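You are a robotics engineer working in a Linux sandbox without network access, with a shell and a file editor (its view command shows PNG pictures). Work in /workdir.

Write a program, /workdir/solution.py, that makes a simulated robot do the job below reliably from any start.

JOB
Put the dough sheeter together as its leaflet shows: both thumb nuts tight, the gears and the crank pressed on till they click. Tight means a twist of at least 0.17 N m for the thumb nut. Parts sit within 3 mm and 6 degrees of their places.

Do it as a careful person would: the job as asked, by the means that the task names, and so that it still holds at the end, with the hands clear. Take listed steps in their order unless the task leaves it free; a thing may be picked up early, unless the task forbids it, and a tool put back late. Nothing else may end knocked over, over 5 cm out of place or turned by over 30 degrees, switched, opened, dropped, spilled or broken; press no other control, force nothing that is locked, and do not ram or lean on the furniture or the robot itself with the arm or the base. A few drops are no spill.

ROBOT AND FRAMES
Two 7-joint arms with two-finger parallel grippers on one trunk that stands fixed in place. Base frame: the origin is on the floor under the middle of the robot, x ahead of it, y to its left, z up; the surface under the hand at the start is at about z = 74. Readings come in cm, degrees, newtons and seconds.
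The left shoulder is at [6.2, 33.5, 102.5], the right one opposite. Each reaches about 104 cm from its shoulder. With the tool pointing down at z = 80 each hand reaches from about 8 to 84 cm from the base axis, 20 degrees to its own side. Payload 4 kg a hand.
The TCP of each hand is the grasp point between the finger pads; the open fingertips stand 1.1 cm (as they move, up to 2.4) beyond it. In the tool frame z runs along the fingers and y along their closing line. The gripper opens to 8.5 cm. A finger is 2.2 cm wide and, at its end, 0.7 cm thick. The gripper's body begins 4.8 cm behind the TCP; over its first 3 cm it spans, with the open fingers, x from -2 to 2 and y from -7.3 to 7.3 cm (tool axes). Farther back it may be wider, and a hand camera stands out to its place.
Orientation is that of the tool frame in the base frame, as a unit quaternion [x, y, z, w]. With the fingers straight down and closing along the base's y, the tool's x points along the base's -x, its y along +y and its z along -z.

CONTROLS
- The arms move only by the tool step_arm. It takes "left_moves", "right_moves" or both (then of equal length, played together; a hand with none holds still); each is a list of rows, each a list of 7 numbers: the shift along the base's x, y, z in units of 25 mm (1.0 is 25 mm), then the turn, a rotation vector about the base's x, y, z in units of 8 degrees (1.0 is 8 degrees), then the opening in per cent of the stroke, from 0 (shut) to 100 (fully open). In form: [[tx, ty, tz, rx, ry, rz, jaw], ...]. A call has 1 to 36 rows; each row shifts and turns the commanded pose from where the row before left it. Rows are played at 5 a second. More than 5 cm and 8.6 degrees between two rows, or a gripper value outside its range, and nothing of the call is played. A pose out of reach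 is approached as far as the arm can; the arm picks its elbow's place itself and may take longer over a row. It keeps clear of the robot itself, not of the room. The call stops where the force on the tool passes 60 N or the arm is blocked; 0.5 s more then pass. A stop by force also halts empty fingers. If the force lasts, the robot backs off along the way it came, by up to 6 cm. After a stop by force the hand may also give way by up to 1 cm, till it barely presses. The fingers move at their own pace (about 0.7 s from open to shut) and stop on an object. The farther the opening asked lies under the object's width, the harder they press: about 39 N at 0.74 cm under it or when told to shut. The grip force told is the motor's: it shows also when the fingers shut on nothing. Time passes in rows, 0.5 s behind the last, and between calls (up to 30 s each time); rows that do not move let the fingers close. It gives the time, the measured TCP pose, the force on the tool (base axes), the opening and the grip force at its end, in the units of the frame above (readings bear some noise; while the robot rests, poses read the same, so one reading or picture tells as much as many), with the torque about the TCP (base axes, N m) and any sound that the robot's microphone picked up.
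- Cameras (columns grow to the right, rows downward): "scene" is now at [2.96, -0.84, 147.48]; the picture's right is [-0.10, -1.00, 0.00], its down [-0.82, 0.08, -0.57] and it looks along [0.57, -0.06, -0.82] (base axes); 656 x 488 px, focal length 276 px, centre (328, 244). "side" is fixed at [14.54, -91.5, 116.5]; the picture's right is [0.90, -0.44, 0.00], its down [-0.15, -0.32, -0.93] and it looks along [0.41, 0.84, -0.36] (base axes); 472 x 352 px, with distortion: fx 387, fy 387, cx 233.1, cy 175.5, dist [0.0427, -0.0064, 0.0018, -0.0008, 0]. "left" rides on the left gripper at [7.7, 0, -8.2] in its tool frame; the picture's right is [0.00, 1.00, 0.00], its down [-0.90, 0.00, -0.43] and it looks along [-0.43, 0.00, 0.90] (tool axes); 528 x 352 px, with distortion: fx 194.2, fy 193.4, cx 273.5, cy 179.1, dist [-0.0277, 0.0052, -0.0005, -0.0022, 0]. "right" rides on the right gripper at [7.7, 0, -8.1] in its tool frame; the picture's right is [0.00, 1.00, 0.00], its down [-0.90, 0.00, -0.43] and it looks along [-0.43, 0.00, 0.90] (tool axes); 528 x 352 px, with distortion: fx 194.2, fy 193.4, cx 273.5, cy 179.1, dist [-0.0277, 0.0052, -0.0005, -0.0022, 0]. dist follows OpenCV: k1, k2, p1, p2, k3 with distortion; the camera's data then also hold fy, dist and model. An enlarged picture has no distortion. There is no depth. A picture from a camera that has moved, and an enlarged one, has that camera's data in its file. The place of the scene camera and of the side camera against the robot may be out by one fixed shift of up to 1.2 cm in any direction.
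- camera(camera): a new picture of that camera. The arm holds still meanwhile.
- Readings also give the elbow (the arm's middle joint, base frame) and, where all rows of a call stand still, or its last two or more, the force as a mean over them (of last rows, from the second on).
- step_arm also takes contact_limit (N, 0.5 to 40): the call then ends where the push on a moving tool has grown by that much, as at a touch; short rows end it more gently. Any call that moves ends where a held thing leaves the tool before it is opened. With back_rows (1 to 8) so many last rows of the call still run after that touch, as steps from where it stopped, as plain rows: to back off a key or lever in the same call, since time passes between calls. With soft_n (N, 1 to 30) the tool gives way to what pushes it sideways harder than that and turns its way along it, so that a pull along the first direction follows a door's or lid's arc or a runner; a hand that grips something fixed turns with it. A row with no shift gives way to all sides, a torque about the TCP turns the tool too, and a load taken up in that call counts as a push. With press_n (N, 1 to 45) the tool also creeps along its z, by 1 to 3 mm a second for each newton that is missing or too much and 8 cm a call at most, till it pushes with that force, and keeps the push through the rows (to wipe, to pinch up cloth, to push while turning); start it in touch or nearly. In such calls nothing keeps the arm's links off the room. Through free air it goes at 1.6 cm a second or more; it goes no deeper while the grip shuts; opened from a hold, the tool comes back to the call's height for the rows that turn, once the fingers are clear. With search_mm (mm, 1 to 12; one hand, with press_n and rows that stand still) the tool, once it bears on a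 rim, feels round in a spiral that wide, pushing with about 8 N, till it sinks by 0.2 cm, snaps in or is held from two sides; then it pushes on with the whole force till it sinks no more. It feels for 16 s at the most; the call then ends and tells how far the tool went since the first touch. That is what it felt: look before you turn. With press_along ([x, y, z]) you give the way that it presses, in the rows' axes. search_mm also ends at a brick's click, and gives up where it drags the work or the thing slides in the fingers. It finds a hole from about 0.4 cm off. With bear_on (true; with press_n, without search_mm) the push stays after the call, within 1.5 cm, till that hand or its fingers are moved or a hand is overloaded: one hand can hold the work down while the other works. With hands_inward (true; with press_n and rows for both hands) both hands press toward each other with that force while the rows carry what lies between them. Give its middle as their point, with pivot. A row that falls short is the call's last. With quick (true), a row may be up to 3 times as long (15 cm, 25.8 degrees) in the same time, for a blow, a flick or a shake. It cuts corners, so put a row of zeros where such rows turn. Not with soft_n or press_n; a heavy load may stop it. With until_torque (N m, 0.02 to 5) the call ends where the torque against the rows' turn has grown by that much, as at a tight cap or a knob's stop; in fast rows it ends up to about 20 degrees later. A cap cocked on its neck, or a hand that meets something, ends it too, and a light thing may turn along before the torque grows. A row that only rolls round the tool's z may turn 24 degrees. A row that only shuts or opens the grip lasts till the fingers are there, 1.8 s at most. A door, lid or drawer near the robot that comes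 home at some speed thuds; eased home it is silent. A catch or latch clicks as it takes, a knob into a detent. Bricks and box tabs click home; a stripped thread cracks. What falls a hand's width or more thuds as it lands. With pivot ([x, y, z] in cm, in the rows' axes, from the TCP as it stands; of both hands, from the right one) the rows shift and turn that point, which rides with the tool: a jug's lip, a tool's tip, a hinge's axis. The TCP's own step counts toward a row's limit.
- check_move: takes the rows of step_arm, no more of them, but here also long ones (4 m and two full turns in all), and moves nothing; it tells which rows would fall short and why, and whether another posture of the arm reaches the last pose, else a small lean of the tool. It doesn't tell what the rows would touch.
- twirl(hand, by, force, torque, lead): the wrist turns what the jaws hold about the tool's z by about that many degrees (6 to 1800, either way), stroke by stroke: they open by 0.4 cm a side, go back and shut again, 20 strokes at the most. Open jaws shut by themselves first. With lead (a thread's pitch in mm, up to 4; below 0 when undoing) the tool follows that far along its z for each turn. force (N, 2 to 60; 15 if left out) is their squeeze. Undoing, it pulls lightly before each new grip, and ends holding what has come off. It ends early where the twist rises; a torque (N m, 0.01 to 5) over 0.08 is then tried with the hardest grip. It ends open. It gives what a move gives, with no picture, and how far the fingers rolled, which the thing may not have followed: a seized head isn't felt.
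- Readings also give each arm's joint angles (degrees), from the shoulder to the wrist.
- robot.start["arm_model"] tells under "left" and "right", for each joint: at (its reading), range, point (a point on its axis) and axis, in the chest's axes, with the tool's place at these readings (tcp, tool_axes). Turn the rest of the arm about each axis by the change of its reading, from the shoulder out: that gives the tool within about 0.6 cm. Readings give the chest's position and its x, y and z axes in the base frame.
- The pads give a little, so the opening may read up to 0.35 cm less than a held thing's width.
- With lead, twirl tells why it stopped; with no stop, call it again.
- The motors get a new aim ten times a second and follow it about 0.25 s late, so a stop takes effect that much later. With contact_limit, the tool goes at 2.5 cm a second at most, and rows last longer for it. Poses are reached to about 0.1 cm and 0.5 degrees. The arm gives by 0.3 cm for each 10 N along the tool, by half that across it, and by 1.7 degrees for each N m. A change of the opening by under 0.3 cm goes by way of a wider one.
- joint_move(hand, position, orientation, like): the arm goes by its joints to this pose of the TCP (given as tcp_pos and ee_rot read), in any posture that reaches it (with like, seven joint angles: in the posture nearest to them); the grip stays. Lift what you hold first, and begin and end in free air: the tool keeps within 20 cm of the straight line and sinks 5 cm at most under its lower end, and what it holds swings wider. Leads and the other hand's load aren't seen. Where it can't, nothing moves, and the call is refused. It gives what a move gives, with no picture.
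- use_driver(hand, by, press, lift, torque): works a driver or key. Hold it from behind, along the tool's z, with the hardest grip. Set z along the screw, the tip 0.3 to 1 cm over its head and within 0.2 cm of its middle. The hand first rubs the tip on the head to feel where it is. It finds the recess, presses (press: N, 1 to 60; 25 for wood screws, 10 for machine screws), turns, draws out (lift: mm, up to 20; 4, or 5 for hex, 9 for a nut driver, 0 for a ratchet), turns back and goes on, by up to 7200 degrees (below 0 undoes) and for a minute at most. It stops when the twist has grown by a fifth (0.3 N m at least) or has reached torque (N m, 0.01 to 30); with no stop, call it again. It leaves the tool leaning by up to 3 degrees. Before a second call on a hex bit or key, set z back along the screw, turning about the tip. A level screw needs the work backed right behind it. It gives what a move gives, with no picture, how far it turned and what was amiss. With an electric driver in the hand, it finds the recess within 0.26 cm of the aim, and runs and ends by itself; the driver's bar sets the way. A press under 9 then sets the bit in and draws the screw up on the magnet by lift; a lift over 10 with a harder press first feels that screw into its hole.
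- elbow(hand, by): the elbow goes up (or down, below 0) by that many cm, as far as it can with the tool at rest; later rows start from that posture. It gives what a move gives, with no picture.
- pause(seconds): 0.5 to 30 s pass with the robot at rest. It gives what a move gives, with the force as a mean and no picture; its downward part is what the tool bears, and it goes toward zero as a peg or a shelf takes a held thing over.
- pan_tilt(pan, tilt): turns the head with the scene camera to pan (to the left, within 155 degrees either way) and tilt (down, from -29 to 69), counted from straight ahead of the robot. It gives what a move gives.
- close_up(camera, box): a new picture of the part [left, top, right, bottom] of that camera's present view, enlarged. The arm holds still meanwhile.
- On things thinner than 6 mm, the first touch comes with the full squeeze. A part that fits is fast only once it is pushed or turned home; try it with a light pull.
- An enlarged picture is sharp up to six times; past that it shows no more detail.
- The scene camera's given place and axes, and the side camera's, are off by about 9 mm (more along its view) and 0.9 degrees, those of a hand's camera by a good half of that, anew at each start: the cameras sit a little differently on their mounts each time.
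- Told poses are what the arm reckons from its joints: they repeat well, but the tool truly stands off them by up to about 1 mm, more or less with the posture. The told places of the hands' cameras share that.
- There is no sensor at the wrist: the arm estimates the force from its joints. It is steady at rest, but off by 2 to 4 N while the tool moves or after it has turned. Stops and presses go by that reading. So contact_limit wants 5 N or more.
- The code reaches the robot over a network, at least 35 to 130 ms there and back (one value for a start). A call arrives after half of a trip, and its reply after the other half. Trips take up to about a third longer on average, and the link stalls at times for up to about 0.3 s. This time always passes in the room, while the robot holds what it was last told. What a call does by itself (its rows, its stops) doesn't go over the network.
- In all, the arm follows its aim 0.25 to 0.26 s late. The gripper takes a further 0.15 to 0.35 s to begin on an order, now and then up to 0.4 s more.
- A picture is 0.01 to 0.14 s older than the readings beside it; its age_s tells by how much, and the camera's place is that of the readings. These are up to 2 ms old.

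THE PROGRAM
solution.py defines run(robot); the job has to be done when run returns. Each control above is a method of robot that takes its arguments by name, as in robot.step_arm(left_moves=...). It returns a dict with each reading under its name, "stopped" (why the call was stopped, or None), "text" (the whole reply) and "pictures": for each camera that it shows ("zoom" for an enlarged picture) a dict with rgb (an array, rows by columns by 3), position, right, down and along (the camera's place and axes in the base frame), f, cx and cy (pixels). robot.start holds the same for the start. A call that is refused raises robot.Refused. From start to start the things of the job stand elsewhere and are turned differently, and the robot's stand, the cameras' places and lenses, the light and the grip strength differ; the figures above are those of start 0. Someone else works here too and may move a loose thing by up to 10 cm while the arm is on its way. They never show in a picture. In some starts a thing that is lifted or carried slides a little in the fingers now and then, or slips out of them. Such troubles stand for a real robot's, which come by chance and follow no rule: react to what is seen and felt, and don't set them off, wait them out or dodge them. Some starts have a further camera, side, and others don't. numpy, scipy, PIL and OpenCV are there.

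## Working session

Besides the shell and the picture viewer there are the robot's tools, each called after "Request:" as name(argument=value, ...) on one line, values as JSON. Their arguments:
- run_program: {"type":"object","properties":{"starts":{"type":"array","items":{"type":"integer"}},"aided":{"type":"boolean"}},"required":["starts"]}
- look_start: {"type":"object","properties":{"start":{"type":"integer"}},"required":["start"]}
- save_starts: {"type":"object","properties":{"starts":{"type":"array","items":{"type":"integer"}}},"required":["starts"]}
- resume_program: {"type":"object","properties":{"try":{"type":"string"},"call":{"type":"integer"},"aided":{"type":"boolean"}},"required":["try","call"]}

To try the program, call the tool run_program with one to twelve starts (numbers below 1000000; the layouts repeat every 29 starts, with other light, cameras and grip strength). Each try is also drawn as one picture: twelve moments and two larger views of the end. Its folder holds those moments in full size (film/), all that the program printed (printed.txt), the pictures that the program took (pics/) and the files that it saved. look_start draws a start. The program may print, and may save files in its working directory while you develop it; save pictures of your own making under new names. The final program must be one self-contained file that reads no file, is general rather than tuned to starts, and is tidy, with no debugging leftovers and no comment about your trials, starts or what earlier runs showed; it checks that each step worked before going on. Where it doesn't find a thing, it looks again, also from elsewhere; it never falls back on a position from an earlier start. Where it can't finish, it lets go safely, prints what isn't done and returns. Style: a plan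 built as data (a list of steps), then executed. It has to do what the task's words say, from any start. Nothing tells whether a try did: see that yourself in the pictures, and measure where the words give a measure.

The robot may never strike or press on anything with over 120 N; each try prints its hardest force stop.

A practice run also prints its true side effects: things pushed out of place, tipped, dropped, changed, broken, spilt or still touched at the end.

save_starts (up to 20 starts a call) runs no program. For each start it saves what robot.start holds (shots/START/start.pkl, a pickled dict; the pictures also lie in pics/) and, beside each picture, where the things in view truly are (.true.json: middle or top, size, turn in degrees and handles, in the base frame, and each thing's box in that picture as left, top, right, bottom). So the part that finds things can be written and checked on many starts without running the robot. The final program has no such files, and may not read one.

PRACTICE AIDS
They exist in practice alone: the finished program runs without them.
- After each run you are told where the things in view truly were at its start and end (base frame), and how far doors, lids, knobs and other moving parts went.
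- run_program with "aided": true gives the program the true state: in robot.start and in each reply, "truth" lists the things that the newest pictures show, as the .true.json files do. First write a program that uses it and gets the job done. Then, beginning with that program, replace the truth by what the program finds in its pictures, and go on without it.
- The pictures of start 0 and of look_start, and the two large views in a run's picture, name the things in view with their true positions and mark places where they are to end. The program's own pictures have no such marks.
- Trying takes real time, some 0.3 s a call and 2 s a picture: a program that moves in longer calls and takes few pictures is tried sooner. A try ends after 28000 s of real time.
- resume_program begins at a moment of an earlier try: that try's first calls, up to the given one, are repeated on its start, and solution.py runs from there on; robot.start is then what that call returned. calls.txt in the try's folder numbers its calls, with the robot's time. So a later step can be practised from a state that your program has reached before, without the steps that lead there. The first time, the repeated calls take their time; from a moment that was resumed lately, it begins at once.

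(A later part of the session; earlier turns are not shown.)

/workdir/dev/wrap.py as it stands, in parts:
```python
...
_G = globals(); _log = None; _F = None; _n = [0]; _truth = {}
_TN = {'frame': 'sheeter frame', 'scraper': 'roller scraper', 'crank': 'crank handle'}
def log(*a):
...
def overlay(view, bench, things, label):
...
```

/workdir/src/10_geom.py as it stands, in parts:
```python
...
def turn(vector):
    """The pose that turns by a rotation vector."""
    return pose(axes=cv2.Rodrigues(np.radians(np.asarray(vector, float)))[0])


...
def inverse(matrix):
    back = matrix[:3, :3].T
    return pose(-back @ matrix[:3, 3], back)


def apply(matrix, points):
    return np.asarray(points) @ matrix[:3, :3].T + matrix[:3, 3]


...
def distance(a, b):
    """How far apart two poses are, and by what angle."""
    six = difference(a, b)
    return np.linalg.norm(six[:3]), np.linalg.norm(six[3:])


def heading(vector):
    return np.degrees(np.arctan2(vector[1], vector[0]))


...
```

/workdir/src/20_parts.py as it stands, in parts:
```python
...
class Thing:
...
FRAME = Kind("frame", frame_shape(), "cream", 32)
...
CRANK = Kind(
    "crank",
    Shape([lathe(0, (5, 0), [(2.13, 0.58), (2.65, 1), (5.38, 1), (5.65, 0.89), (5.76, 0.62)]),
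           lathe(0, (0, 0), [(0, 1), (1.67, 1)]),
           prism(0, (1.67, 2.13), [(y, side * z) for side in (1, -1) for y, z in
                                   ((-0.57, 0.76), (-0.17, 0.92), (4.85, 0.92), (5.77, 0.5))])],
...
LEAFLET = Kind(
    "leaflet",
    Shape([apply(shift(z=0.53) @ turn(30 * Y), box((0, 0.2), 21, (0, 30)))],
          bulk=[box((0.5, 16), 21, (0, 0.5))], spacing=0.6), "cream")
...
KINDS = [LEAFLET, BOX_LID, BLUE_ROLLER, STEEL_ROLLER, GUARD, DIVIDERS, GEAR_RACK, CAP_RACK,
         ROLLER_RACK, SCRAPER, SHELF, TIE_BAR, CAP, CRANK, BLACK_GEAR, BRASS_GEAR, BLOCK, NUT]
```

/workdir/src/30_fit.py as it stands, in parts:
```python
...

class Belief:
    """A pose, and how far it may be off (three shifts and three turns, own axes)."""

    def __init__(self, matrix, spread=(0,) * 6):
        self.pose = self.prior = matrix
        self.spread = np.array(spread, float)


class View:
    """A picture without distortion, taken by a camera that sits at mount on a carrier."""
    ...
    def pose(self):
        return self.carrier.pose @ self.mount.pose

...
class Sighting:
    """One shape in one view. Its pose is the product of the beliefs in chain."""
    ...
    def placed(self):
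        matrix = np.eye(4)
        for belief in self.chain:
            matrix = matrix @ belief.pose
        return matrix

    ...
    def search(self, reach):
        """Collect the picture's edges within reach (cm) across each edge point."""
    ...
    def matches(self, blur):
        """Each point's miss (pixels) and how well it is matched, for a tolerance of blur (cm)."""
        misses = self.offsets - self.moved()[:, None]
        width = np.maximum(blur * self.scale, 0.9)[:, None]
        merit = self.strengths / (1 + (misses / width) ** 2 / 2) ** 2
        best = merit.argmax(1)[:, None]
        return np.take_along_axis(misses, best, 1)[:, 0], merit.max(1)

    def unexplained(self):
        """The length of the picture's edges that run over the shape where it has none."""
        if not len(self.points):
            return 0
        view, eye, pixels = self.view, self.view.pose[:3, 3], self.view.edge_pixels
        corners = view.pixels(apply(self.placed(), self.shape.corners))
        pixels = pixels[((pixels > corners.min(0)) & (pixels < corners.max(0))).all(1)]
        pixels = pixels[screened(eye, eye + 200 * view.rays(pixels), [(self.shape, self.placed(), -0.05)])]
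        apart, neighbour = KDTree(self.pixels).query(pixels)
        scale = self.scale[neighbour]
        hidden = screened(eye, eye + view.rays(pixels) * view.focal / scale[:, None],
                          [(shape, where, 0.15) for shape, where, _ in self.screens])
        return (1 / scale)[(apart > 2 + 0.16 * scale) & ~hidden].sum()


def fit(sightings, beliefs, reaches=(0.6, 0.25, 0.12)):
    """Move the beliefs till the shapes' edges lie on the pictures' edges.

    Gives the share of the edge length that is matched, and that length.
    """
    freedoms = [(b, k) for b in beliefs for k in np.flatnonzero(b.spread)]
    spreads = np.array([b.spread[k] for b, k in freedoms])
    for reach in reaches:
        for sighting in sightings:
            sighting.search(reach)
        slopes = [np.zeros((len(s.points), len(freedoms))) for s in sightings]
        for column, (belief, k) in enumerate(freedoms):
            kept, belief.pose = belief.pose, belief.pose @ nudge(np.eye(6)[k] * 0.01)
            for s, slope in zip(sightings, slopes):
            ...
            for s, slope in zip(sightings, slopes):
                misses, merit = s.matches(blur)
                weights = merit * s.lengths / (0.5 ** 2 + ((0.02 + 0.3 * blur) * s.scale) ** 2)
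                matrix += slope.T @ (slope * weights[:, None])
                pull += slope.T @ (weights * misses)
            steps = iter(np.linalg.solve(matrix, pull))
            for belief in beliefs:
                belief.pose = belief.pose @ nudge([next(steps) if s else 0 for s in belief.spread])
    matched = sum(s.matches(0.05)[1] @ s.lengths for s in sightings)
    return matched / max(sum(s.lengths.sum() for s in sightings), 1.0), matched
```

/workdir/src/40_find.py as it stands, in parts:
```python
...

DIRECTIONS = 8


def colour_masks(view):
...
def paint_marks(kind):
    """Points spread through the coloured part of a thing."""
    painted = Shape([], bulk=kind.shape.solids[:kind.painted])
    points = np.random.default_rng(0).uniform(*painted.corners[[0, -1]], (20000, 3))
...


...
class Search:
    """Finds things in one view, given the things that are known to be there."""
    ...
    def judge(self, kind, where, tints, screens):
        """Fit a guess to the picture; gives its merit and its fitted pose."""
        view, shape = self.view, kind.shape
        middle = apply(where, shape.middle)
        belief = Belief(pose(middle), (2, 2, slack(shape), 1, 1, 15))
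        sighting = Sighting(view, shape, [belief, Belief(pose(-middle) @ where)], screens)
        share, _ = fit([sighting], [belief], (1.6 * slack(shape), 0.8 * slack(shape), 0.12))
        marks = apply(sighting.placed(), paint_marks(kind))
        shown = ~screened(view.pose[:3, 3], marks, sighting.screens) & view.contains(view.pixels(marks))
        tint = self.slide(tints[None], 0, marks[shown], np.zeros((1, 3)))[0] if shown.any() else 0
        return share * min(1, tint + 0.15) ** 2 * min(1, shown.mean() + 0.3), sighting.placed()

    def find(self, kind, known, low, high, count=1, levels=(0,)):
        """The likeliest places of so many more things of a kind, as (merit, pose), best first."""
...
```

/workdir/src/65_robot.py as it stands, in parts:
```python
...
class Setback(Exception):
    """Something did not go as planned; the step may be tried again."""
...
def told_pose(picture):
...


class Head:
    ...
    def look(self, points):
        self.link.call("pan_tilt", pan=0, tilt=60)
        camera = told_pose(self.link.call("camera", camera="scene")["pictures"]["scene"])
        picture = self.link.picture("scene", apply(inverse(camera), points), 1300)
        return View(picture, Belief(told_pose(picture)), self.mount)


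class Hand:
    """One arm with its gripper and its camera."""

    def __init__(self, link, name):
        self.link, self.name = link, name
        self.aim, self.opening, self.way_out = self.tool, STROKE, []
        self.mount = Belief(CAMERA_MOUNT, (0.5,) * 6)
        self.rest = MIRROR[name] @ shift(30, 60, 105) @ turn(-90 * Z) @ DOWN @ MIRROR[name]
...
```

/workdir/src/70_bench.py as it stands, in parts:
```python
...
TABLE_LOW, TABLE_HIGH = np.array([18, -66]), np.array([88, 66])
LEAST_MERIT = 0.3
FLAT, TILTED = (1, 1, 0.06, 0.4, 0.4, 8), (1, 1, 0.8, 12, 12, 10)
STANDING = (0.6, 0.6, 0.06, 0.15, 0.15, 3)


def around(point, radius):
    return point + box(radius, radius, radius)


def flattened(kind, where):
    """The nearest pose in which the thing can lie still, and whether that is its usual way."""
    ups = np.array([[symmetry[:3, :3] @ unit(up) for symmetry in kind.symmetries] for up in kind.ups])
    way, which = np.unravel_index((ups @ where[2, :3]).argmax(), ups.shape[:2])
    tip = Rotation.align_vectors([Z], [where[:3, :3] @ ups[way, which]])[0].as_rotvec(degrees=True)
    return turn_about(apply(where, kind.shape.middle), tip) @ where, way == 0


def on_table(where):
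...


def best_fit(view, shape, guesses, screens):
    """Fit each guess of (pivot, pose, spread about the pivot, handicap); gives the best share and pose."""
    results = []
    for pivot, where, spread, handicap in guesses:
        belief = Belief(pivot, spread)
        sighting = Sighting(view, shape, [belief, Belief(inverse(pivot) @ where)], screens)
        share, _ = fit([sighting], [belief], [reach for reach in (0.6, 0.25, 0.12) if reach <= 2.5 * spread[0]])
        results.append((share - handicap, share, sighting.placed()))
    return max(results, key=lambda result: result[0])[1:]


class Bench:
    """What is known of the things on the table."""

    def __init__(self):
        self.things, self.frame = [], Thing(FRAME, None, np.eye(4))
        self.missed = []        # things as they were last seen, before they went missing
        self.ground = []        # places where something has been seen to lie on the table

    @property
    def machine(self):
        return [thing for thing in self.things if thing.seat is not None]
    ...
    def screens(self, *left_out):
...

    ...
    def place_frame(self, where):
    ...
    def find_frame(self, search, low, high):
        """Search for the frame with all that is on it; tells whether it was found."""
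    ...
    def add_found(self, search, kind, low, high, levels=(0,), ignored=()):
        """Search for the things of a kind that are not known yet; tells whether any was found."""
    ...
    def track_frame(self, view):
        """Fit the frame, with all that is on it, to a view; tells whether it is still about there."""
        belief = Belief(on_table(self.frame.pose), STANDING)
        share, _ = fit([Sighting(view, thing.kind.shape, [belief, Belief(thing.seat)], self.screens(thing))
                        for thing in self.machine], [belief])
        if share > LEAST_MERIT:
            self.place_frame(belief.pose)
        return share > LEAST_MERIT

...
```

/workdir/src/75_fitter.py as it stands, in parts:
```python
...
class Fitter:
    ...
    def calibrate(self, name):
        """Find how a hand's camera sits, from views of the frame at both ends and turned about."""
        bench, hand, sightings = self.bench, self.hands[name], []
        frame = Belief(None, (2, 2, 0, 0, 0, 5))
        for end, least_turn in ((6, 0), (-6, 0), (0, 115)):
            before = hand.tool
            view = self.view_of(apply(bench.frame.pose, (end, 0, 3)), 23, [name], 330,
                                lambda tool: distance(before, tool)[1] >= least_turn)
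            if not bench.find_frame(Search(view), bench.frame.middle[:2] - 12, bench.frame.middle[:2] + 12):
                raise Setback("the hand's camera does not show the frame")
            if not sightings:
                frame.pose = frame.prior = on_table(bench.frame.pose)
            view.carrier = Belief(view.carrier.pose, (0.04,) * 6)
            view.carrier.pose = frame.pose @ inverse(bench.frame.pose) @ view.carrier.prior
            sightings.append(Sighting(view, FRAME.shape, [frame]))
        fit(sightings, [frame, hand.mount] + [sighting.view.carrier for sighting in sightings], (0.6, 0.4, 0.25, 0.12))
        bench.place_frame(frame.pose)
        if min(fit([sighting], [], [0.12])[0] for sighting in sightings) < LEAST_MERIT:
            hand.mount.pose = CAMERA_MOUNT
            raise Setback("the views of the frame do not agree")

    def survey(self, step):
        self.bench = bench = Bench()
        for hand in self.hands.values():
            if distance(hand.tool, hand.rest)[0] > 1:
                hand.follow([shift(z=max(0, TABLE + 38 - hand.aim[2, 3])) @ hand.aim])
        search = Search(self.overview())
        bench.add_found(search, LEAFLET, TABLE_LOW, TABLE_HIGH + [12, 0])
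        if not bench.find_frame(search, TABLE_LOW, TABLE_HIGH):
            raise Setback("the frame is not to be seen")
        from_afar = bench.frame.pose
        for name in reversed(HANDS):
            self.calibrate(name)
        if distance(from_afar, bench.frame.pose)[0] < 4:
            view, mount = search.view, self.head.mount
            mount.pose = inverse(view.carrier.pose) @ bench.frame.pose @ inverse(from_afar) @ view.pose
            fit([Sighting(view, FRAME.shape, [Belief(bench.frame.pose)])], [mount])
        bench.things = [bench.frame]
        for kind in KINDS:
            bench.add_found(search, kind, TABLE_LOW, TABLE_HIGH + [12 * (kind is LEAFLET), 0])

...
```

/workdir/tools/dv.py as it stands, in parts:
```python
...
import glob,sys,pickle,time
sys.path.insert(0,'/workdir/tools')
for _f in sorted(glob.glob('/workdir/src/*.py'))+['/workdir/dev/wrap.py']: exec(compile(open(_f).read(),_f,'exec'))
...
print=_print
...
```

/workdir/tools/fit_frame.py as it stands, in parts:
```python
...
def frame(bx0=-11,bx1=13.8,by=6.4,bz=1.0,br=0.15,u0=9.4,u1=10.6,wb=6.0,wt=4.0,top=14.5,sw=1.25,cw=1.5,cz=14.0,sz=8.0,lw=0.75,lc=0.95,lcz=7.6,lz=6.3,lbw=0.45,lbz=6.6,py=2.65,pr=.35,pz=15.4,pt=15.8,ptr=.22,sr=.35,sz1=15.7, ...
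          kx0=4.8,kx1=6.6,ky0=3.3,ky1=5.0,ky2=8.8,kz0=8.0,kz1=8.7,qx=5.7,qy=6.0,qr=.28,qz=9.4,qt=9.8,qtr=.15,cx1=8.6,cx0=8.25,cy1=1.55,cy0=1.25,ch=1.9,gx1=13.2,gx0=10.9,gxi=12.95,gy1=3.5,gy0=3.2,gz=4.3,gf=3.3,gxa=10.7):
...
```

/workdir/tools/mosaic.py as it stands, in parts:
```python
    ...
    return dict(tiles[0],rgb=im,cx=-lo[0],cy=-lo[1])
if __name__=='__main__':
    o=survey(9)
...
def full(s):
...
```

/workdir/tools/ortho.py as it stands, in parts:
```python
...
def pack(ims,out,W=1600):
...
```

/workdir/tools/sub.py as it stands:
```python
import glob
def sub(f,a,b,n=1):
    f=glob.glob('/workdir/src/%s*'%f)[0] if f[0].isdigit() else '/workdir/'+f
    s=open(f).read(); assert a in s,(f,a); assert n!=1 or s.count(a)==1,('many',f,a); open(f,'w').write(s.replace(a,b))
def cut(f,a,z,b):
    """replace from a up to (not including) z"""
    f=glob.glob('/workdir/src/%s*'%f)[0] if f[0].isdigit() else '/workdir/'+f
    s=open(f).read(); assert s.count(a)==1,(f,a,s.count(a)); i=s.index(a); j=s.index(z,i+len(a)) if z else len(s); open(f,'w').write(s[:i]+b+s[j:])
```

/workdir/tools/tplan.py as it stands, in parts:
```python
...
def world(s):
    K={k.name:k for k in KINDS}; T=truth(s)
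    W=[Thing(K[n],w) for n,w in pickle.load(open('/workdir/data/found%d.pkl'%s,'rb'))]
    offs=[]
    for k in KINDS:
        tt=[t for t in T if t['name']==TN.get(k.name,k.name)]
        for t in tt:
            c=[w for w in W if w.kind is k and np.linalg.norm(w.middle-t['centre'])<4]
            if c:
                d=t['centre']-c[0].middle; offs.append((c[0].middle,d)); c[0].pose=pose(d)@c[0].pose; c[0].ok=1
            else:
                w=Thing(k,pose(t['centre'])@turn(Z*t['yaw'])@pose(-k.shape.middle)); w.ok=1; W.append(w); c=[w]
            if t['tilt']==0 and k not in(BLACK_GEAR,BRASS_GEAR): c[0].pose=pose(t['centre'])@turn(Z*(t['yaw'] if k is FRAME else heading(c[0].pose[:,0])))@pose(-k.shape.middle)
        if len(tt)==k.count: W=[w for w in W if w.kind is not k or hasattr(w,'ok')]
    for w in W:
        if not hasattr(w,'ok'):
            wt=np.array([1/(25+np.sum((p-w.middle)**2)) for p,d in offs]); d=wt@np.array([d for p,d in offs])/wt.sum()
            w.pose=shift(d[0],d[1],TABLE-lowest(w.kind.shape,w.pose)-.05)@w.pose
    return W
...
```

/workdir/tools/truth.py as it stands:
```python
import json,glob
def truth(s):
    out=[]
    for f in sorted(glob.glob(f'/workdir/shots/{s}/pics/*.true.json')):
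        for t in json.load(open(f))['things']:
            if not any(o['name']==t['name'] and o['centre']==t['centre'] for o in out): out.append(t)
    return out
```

```bash
cd /workdir && python3 - <<'EOF'
import sys; sys.path.insert(0,'tools')
from sub import *
sub('30','''    def unexplained(self):''','''    def share(self):
        """How well the edges are matched; those that run alike count less, lest they outvote the rest."""
        bins = np.round(heading(self.normals.T) / 15).astype(int) % 12
        sums = np.bincount(bins, self.lengths, 12)
        weights = self.lengths / (1 + sums + 0.6 * (np.roll(sums, 1) + np.roll(sums, -1)))[bins] ** 0.75
        return self.matches(0.05)[1] @ weights / max(weights.sum(), 2)

    def unexplained(self):''')
cut('30','''    """Move the beliefs till''','    freedoms =','''    """Move the beliefs till the shapes' edges lie on the pictures' edges; gives how well they do."""
''')
cut('30','    matched = sum(',None,'''    lengths = np.array([s.lengths.sum() for s in sightings])
    return lengths @ [s.share() for s in sightings] / max(lengths.sum(), 1)
''')
sub('40','share, _ = fit(','share = fit(')
sub('40','''        marks = apply(sighting.placed(), paint_marks(kind))''','''        share -= UNEXPLAINED * sighting.unexplained() / max(sighting.lengths.sum(), 1)
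        marks = apply(sighting.placed(), paint_marks(kind))''')
sub('40','DIRECTIONS = 8\n','DIRECTIONS = 8\nUNEXPLAINED = 0.1\n')
cut('70','    results = []\n    for pivot','''

class Bench''','''    sightings = []
    for pivot, where, spread, _ in guesses:
        belief = Belief(pivot, spread)
        sightings.append(Sighting(view, shape, [belief, Belief(inverse(pivot) @ where)], screens))
        fit(sightings[-1:], [belief], [reach for reach in (0.6, 0.25, 0.12) if reach <= 2.5 * spread[0]])
    usual = 1 + np.median([s.lengths.sum() for s in sightings])
    merits = [((s.share() - 0.2) * s.lengths.sum() - 0.25 * s.unexplained()) / usual - guess[-1]
              for s, guess in zip(sightings, guesses)]
    best = sightings[np.argmax(merits)]
    return best.share(), best.placed()
''')
sub('70','share, _ = fit([Sighting(view, thing.kind.shape, [belief, Belief(thing.seat)], self.screens(thing))\n                        for','share = fit([Sighting(view, thing.kind.shape, [belief, Belief(thing.seat)], self.screens(thing))\n                     for')
sub('75','[0.12])[0] for','[0.12]) for')
cut('75','        if distance(from_afar','        bench.things = [bench.frame]','''        self.head.align(search.view, from_afar, bench.frame.pose)
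''')
sub('65','''        return View(picture, Belief(told_pose(picture)), self.mount)
''','''        return View(picture, Belief(told_pose(picture)), self.mount)

    def align(self, view, seeming, true):
        """Find how the camera sits, from where the frame seems to stand and where it does."""
        self.mount.pose = inverse(view.carrier.pose) @ pose((true - seeming)[:3, 3]) @ view.pose
        share = fit([Sighting(view, FRAME.shape, [Belief(true)])], [self.mount], (0.6, 0.4, 0.25, 0.12))
        if share < LEAST_MERIT or max(distance(self.mount.prior, self.mount.pose)) > 6:
            self.mount.pose = self.mount.prior
            raise Setback("the head and the hands do not see the frame in the same place")
''')
sub('70','LEAST_MERIT = 0.3\n','')
sub('30','class Belief:','LEAST_MERIT = 0.3\n\n\nclass Belief:')
cut('70','def around(','def flattened','')
EOF
cat > tools/tfind.py <<'EOF'
import sys; sys.path.insert(0,'/workdir/tools')
import dv
from dv import *
from mosaic import full
from truth import truth
for a in sys.argv[1:]:
    if '=' in a: exec(a,dv.__dict__)
TN=dv._TN
def one(s):
    m=full(s); H=Head(None); v=View(m,Belief(told_pose(m)),H.mount); T=truth(s); t=time.time()
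    S=Search(v); out=[]; B=Bench(); B.add_found(S,LEAFLET,TABLE_LOW,TABLE_HIGH+[12,0]); B.find_frame(S,TABLE_LOW,TABLE_HIGH)
    f=[x for x in T if x['name']=='sheeter frame'][0]; true=on_table(pose(f['centre'])@turn(Z*f['yaw'])@pose(-FRAME.shape.middle))
    out.append('FLIP' if distance(true,B.frame.pose)[1]>90 else '    ')
    try: H.align(v,B.frame.pose,true)
    except Setback: out.append('ALIGN')
    B.things=[]; B.place_frame(true); known=B.things
    for k in KINDS:
        r=S.find(k,known,(18,-66),(100 if k is LEAFLET else 88,66),k.count+1)
        for i in range(k.count):
            if i>=len(r): out.append('--  '); continue
            merit,w=r[i]; e=' '; th=Thing(k,w)
            d=[np.linalg.norm((th.middle-x['centre'])) for x in T if x['name']==TN.get(k.name,k.name)]
            if d and min(d)>1.5 and len(d)==k.count and k is not CRANK: e='*' if min(d)>3 else '+'
            if merit>.3: known.append(th)
            out.append('%2.0f%s'%(100*merit,e))
        out.append('(%2.0f) '%(100*max(0,r[k.count][0]) if len(r)>k.count else 0))
    print('%2d'%s,''.join(out).replace(' (','('),'%.0fs'%(time.time()-t),flush=True)
    pickle.dump([(t.kind.name,t.pose) for t in known],open('/workdir/data/found%d.pkl'%s,'wb'))
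    cv2.imwrite('/workdir/view/found%d.png'%s,overlay(v,B,known,str(s))[0])
if __name__=='__main__':
    import multiprocessing as mp
    print('       '+''.join(k.name[:3+3*k.count].ljust(4+3*k.count) for k in KINDS))
    with mp.Pool(2) as p: p.map(one,[int(a) for a in sys.argv[1:] if '=' not in a] or range(29),1)
EOF
time python3 tools/tfind.py
```

```text
       leafle box li blue r steel  gear g divide gear r cap ra roller scrape feed shel tie ba bearing c crank  black  brass  bearing b thumb nut 
 0     18( 0) 30( 0) 54( 1) 63(11) 71(26) 26( 6) 48(15) 54(17) 80(12) 63( 0) 61 59(30) 67(21) 67 51(13) 54(28) 63(14) 45(33) 64 56(20) 83 82(34)  24s
 1     -3( 0) 25( 0) 54( 0) 62(20) 35+(22) 31( 8) 46( 6) 41( 7) 73( 8) 54(22) 61 30*(19) 51(22) 56 37(13) 44(28) 57(13) 45(13) 58 47(14) 75 68(30)  25s
 3 FLIP 0( 0) 30( 0) 55( 0) 56(13) 64(39) 33( 9) 47( 9) 52( 7) 70( 7) 60(19) 66 55(27) 59(32) 59 31(12) 49(22) 60(12) 43(27) 57 55(18) 78 75(26)  22s
 2      3( 0) 19( 0) 52( 0) 62(10) 54(27) 31( 9) 45(11) 36( 7) 60( 4) 62(21) 52 47(18) 50(26) 59 49(14) 51(23) 62(14) 47(15) 58 53(16) 78 75(28)  24s
 4     -3( 0)  2( 0) 50( 0) 63( 9) 63(31) 29( 4) 46(14) 60(16) 75( 9) 62(16) 57 49(18) 59(13) 63 59(10) 47(21) 61(14) 43(20) 63 58(18) 76 74(38)  26s
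 5     -5( 0) 16( 0) 49( 0) 61(14) 69(31) 31( 7) 49(10) 57( 9) 74( 6) 54(27) 65 51(23) 55(30) 74 69(14) 46(27) 59(12) 48(21) 55 53(19) 80 79(35)  26s
 6      3( 2) 18( 0) 56( 0) 63(14) 69(20) 31( 7) 54( 7) 60( 6) 64( 5) 65(27) 69 61(32) 55(22) 62 60(14) 55(23) 63(11) 47(21) 60 57(21) 81 81(28)  27s
 7      8( 0)  3( 0) 51( 0) 58(13) 63(23) 29( 8) 47(14) 54(18) 71(15) 65(20) 55 51(17) 55(19) 65 60(14) 48(28) 60(15) 42(23) 58 47(19) 77 74(29)  25s
 8      3( 0) 33( 0) 48( 0) 56( 9) 58(26) 32( 3) 46( 5) 59( 3) 74( 6) 67( 2) 64 56(23) 63(33) 75 31(13) 44(26) 57(11) 44(20) 57 20(14) 75 75(31)  25s
 9     -2( 0) 23( 0) 51( 0) 60( 9) 76(27) 26( 4) 48(14) 59(16) 81(13) 69(15) 66 59(19) 64(22) 65 65(12) 55(25) 66(14) 50(14) 69 49(19) 84 83(27)  27s
10     30(26) 24( 0) 49( 0) 64( 3) 68(13) 31( 9) 49(13) 54( 9) 71( 7) 69(25) 60 54(29) 49(25) 61 56(15) 48(19) 59(19) 52(12) 57 52(16) 72 71(24)  28s
11     -0( 0) 23( 0) 56( 0) 64(13) 55(27) 33( 9) 47(16) 49( 9) 78( 5) 67(21) 52 51(20) 60(25) 56 52(14) 46(27) 58(13) 43(25) 62 50(15) 76 75(34)  29s
12      8( 0) 28( 0) 54( 0) 58(10) 56(24) 22( 5) 50(16) 55(17) 77(11) 64(18) 64 64(28) 59(25) 68 67(13) 56(23) 66(18) 42(15) 65 63(17) 83 80(26)  32s
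13      5( 1) 17( 0) 50( 0) 63(12) 58( 8) 27( 8) 45(12) 64(19) 76(12) 67(25) 55 52(31) 58(17) 62 60(14) 48(29) 58(12) 45(21) 56 55(21) 77 25*(23)  32s
14      1( 0) 26( 0) 51( 0) 66( 8) 76(35) 30( 6) 49( 8) 52( 8) 75( 4) 68(22) 66 63(16) 58(23) 63 44(16) 58(28) 65(12) 44(23) 68 61(16) 82 81(25)  30s
15     -1( 0) 23( 0) 52( 0) 60(21) 68(26) 26( 5) 48(16) 55(18) 72(10) 61(20) 58 56(19) 69(20) 59 30(12) 50(24) 58(16) 41(20) 60 58(24) 76 36(31)  29s
16     -1( 0) -0( 0) 54( 0) 65( 8) 66(18) 28( 6) 36(16) 60(16) 80( 9) 60(27) 67 64(26) 61(17) 67 62(16) 55(29) 65(14) 35(21) 69 59(19) 84 80(32)  32s
17     -4( 0) 24( 0) 55( 0) 70(18) 60(27) 28( 8) 52(17) 60(20) 83(11) 67(20) 60 56(30) 59(22) 60 60(15) 55(22) 58(19) 46(15) 67 57(24) 85 80(34)  31s
19      0( 0) 29( 0) 45( 0) 57( 9) 55(25) 29( 4) 43(11) 45(16) 74(10) 68(15) 53 52(20) 64(14) 62 61(13) 48(27) 61(13) 48(16) 60 51(15) 77 76(52)  32s
18      0( 0) 31( 0) 54( 0) 62(13) 65(29) 33( 9) 51( 8) 55( 5) 67( 4) 60( 1) 66 55(32) 53(20) 69 54(21) 52(20) 65(14) 43(30) 64 49(25) 78 77(35)  37s
20     -1( 0) 11( 0) 50( 0) 68(11) 66(22) 28( 7) 48(16) 53( 9) 79(13) 64(22) 67 55(23) 59(19) 68 63(11) 50(23) 62(17) 49(19) 62 61(21) 83 82(29)  37s
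21     -2( 0) 32( 0) 54( 0) 67(21) 66(33) 30( 8) 49( 9) 59( 9) 73( 6) 70( 5) 65 60(20) 61(24) 74 65(15) 56(27) 65(13) 44(17) 68 60(18) 85 85(34)  36s
23      4( 0) 34( 0) 47( 0) 57(10) 71(24) 28( 7) 48(15) 55(21) 70(13) 65( 0) 60 56(33) 55(28) 58 52(11) 55(35) 63(23) 42(17) 52 29(18) 77 72(31)  28s
22     -2( 0) 29( 0) 54( 0) 71(16) 68(14) 30( 8) 52(16) 51(21) 74(11) 71(19) 63 35+(17) 58(24) 64 44(13) 54(20) 65(12) 44(26) 63 55(20) 85 75(31)  39s
24      9( 1) 34( 0) 52( 0) 58(20) 58(11) 31(10) 50(13) 46(11) 72( 7) 68( 3) 58 57(19) 60(24) 66 60(14) 49(22) 58(13) 43(19) 59 58(20) 81 81(33)  37s
25     -1( 0) 35( 0) 47( 0) 53(16) 59(30) 32( 9) 48(22) 57( 6) 74( 3) 68( 7) 74 67(16) 54(28) 68 64(21) 48(25) 61(13) 43(22) 62 55(18) 81 78(23)  35s
26      0( 0) 27( 0) 54( 0) 66(14) 71(33) 27( 6) 48(17) 59(18) 81(16) 72(17) 59 55(29) 61(19) 69 68(15) 58(21) 62(12) 40(19) 61 60(19) 83 83(33)  42s
27      9( 0) 17( 0) 45( 0) 58(13) 53(18) 28( 4) 41(12) 59(11) 75(10) 68( 8) 53 50(12) 57(15) 61 57(12) 50(22) 61(12) 46(20) 61 56(17) 65 51(23)  46s
28      2( 0) 28( 0) 53( 0) 63(10) 63(13) 26( 6) 49(13) 37(15) 83(13) 65(18) 58 56(31) 61(26) 67 66(13) 56(22) 64(20) 43(14) 62 58(20) 82 80(25)  40s
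real	7m53.184s
user	14m6.560s
sys	0m2.390s
```

```bash
cd /workdir && python3 - <<'EOF'
import sys; sys.path.insert(0,'tools')
from sub import *
sub('40','''        share -= UNEXPLAINED * sighting.unexplained() / max(sighting.lengths.sum(), 1)
''','''        if kind.grips:
            share -= 0.1 * sighting.unexplained() / max(sighting.lengths.sum(), 1)
''')
sub('40','UNEXPLAINED = 0.1\n','')
sub('tools/tfind.py','k.count+1)','k.count)')
sub('tools/tfind.py',"""        out.append('(%2.0f) '%(100*max(0,r[k.count][0]) if len(r)>k.count else 0))\n""",'')
sub('tools/tfind.py',"k.name[:3+3*k.count].ljust(4+3*k.count)","k.name[:3*k.count-1].ljust(3*k.count)")
EOF
time python3 tools/tfind.py
```

```text
       le bo bl st ge di ge ca ro sc feed  ti beari cr bl br beari thumb 
 0     74 58 54 63 71 32 49 56 81 63 61 59 67 67 51 54 63 45 64 56 83 82  34s
 1     74 45 54 62 35+38 47 43 73 54 61 45 51 56 37 44 57 45 58 47 75 68  39s
 3 FLIP86 44 55 56 64 40 49 53 70 60 66 55 59 59 31 49 60 43 57 54 78 75  30s
 2     57 42 52 62 54 37 47 40 60 62 52 47 50 59 49 51 62 47 58 53 78 75  39s
 4     87 26 50 63 63 36 48 60 80 62 57 49 59 63 58 47 60 43 63 58 76 74  37s
 5     88 38 49 61 69 37 50 57 75 54 65 51 55 74 69 46 59 48 55 53 80 79  36s
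 7     84 34 51 58 63 36 48 54 72 65 55 51 55 65 59 48 60 42 58 47 77 74  28s
 6     54 44 55 63 69 37 56 60 66 65 69 61 55 62 60 55 63 47 60 57 81 81  32s
 9     65 54 51 60 76 36 50 59 85 69 66 59 64 65 65 55 66 50 69 49 84 83  24s
 8     54 63 48 56 58 38 48 60 75 67 64 56 63 75 31 44 57 44 57 20 75 75  29s
10     43 45 49 63 68 38 51 55 71 69 60 54 49 61 56 48 59 52 57 52 72 71  26s
11     87 41 56 64 55 40 49 52 79 67 53 51 60 56 52 46 59 42 62 50 76 75  28s
12     43 49 54 58 56 32 52 55 79 64 65 64 59 68 67 56 66 42 65 63 83 80  39s
13     77 35 50 63 58 34 47 64 78 67 55 52 58 62 59 48 58 45 56 55 77 23* 38s
14     75 41 51 66 76 38 51 53 75 68 66 63 58 63 44 58 65 44 68 61 82 81  27s
15     84 48 52 60 68 32 50 56 74 61 58 56 69 59 30 50 58 41 60 58 76 36  31s
16     85 28 54 65 66 34 37 60 82 60 67 64 61 67 62 55 65 35 69 54 84 80  38s
17     33 42 55 70 60 35 54 61 83 67 60 56 59 60 60 55 58 46 67 57 85 80  38s
18     55 58 53 61 65 38 52 55 68 60 66 55 53 69 54 52 65 43 64 49 78 77  39s
19     52 58 45 57 55 38 45 48 75 68 53 52 64 62 61 48 61 48 60 51 77 76  34s
20     73 40 50 68 66 34 50 53 81 64 67 55 59 68 62 50 62 49 62 61 83 82  41s
21     44 60 52 66 66 36 51 59 73 70 65 60 61 74 65 56 65 44 68 60 85 85  40s
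23     75 62 47 57 71 35 50 55 70 65 60 56 55 58 52 55 63 42 52 29 77 72  27s
22     72 58 51 70 68 39 54 51 74 71 63 58 58 64 44 54 65 44 63 54 85 75  35s
24     84 60 52 58 58 37 52 49 72 68 58 57 60 66 60 49 58 43 59 58 81 81  23s
25     30 64 47 53 59 38 50 57 75 68 74 67 54 68 64 48 61 43 62 55 81 78  21s
26     71 52 54 66 71 33 50 59 84 72 59 54 61 69 68 58 62 40 61 59 83 83  23s
27     63 49 45 58 53 37 43 59 77 68 53 51 57 61 57 50 61 46 61 56 65 51  22s
28     72 55 53 63 63 33 51 41 84 65 58 56 61 67 65 56 64 43 62 58 82 80  25s
real	7m59.810s
user	14m15.065s
sys	0m3.445s
```

```bash
cd /workdir && python3 - <<'EOF'
import sys; sys.path.insert(0,'tools')
import cv2
from ortho import pack
ims=[]
for s in (0,10,17,1,25,2):
    im=cv2.imread('view/found%d.png'%s); h,w=im.shape[:2]; im=im[:,int(w*.14):int(w*.9)]; ims.append(cv2.resize(im,None,fx=990/im.shape[1],fy=990/im.shape[1],interpolation=cv2.INTER_AREA))
pack(ims,'a',2000)
EOF
```

```text
(no output)
```

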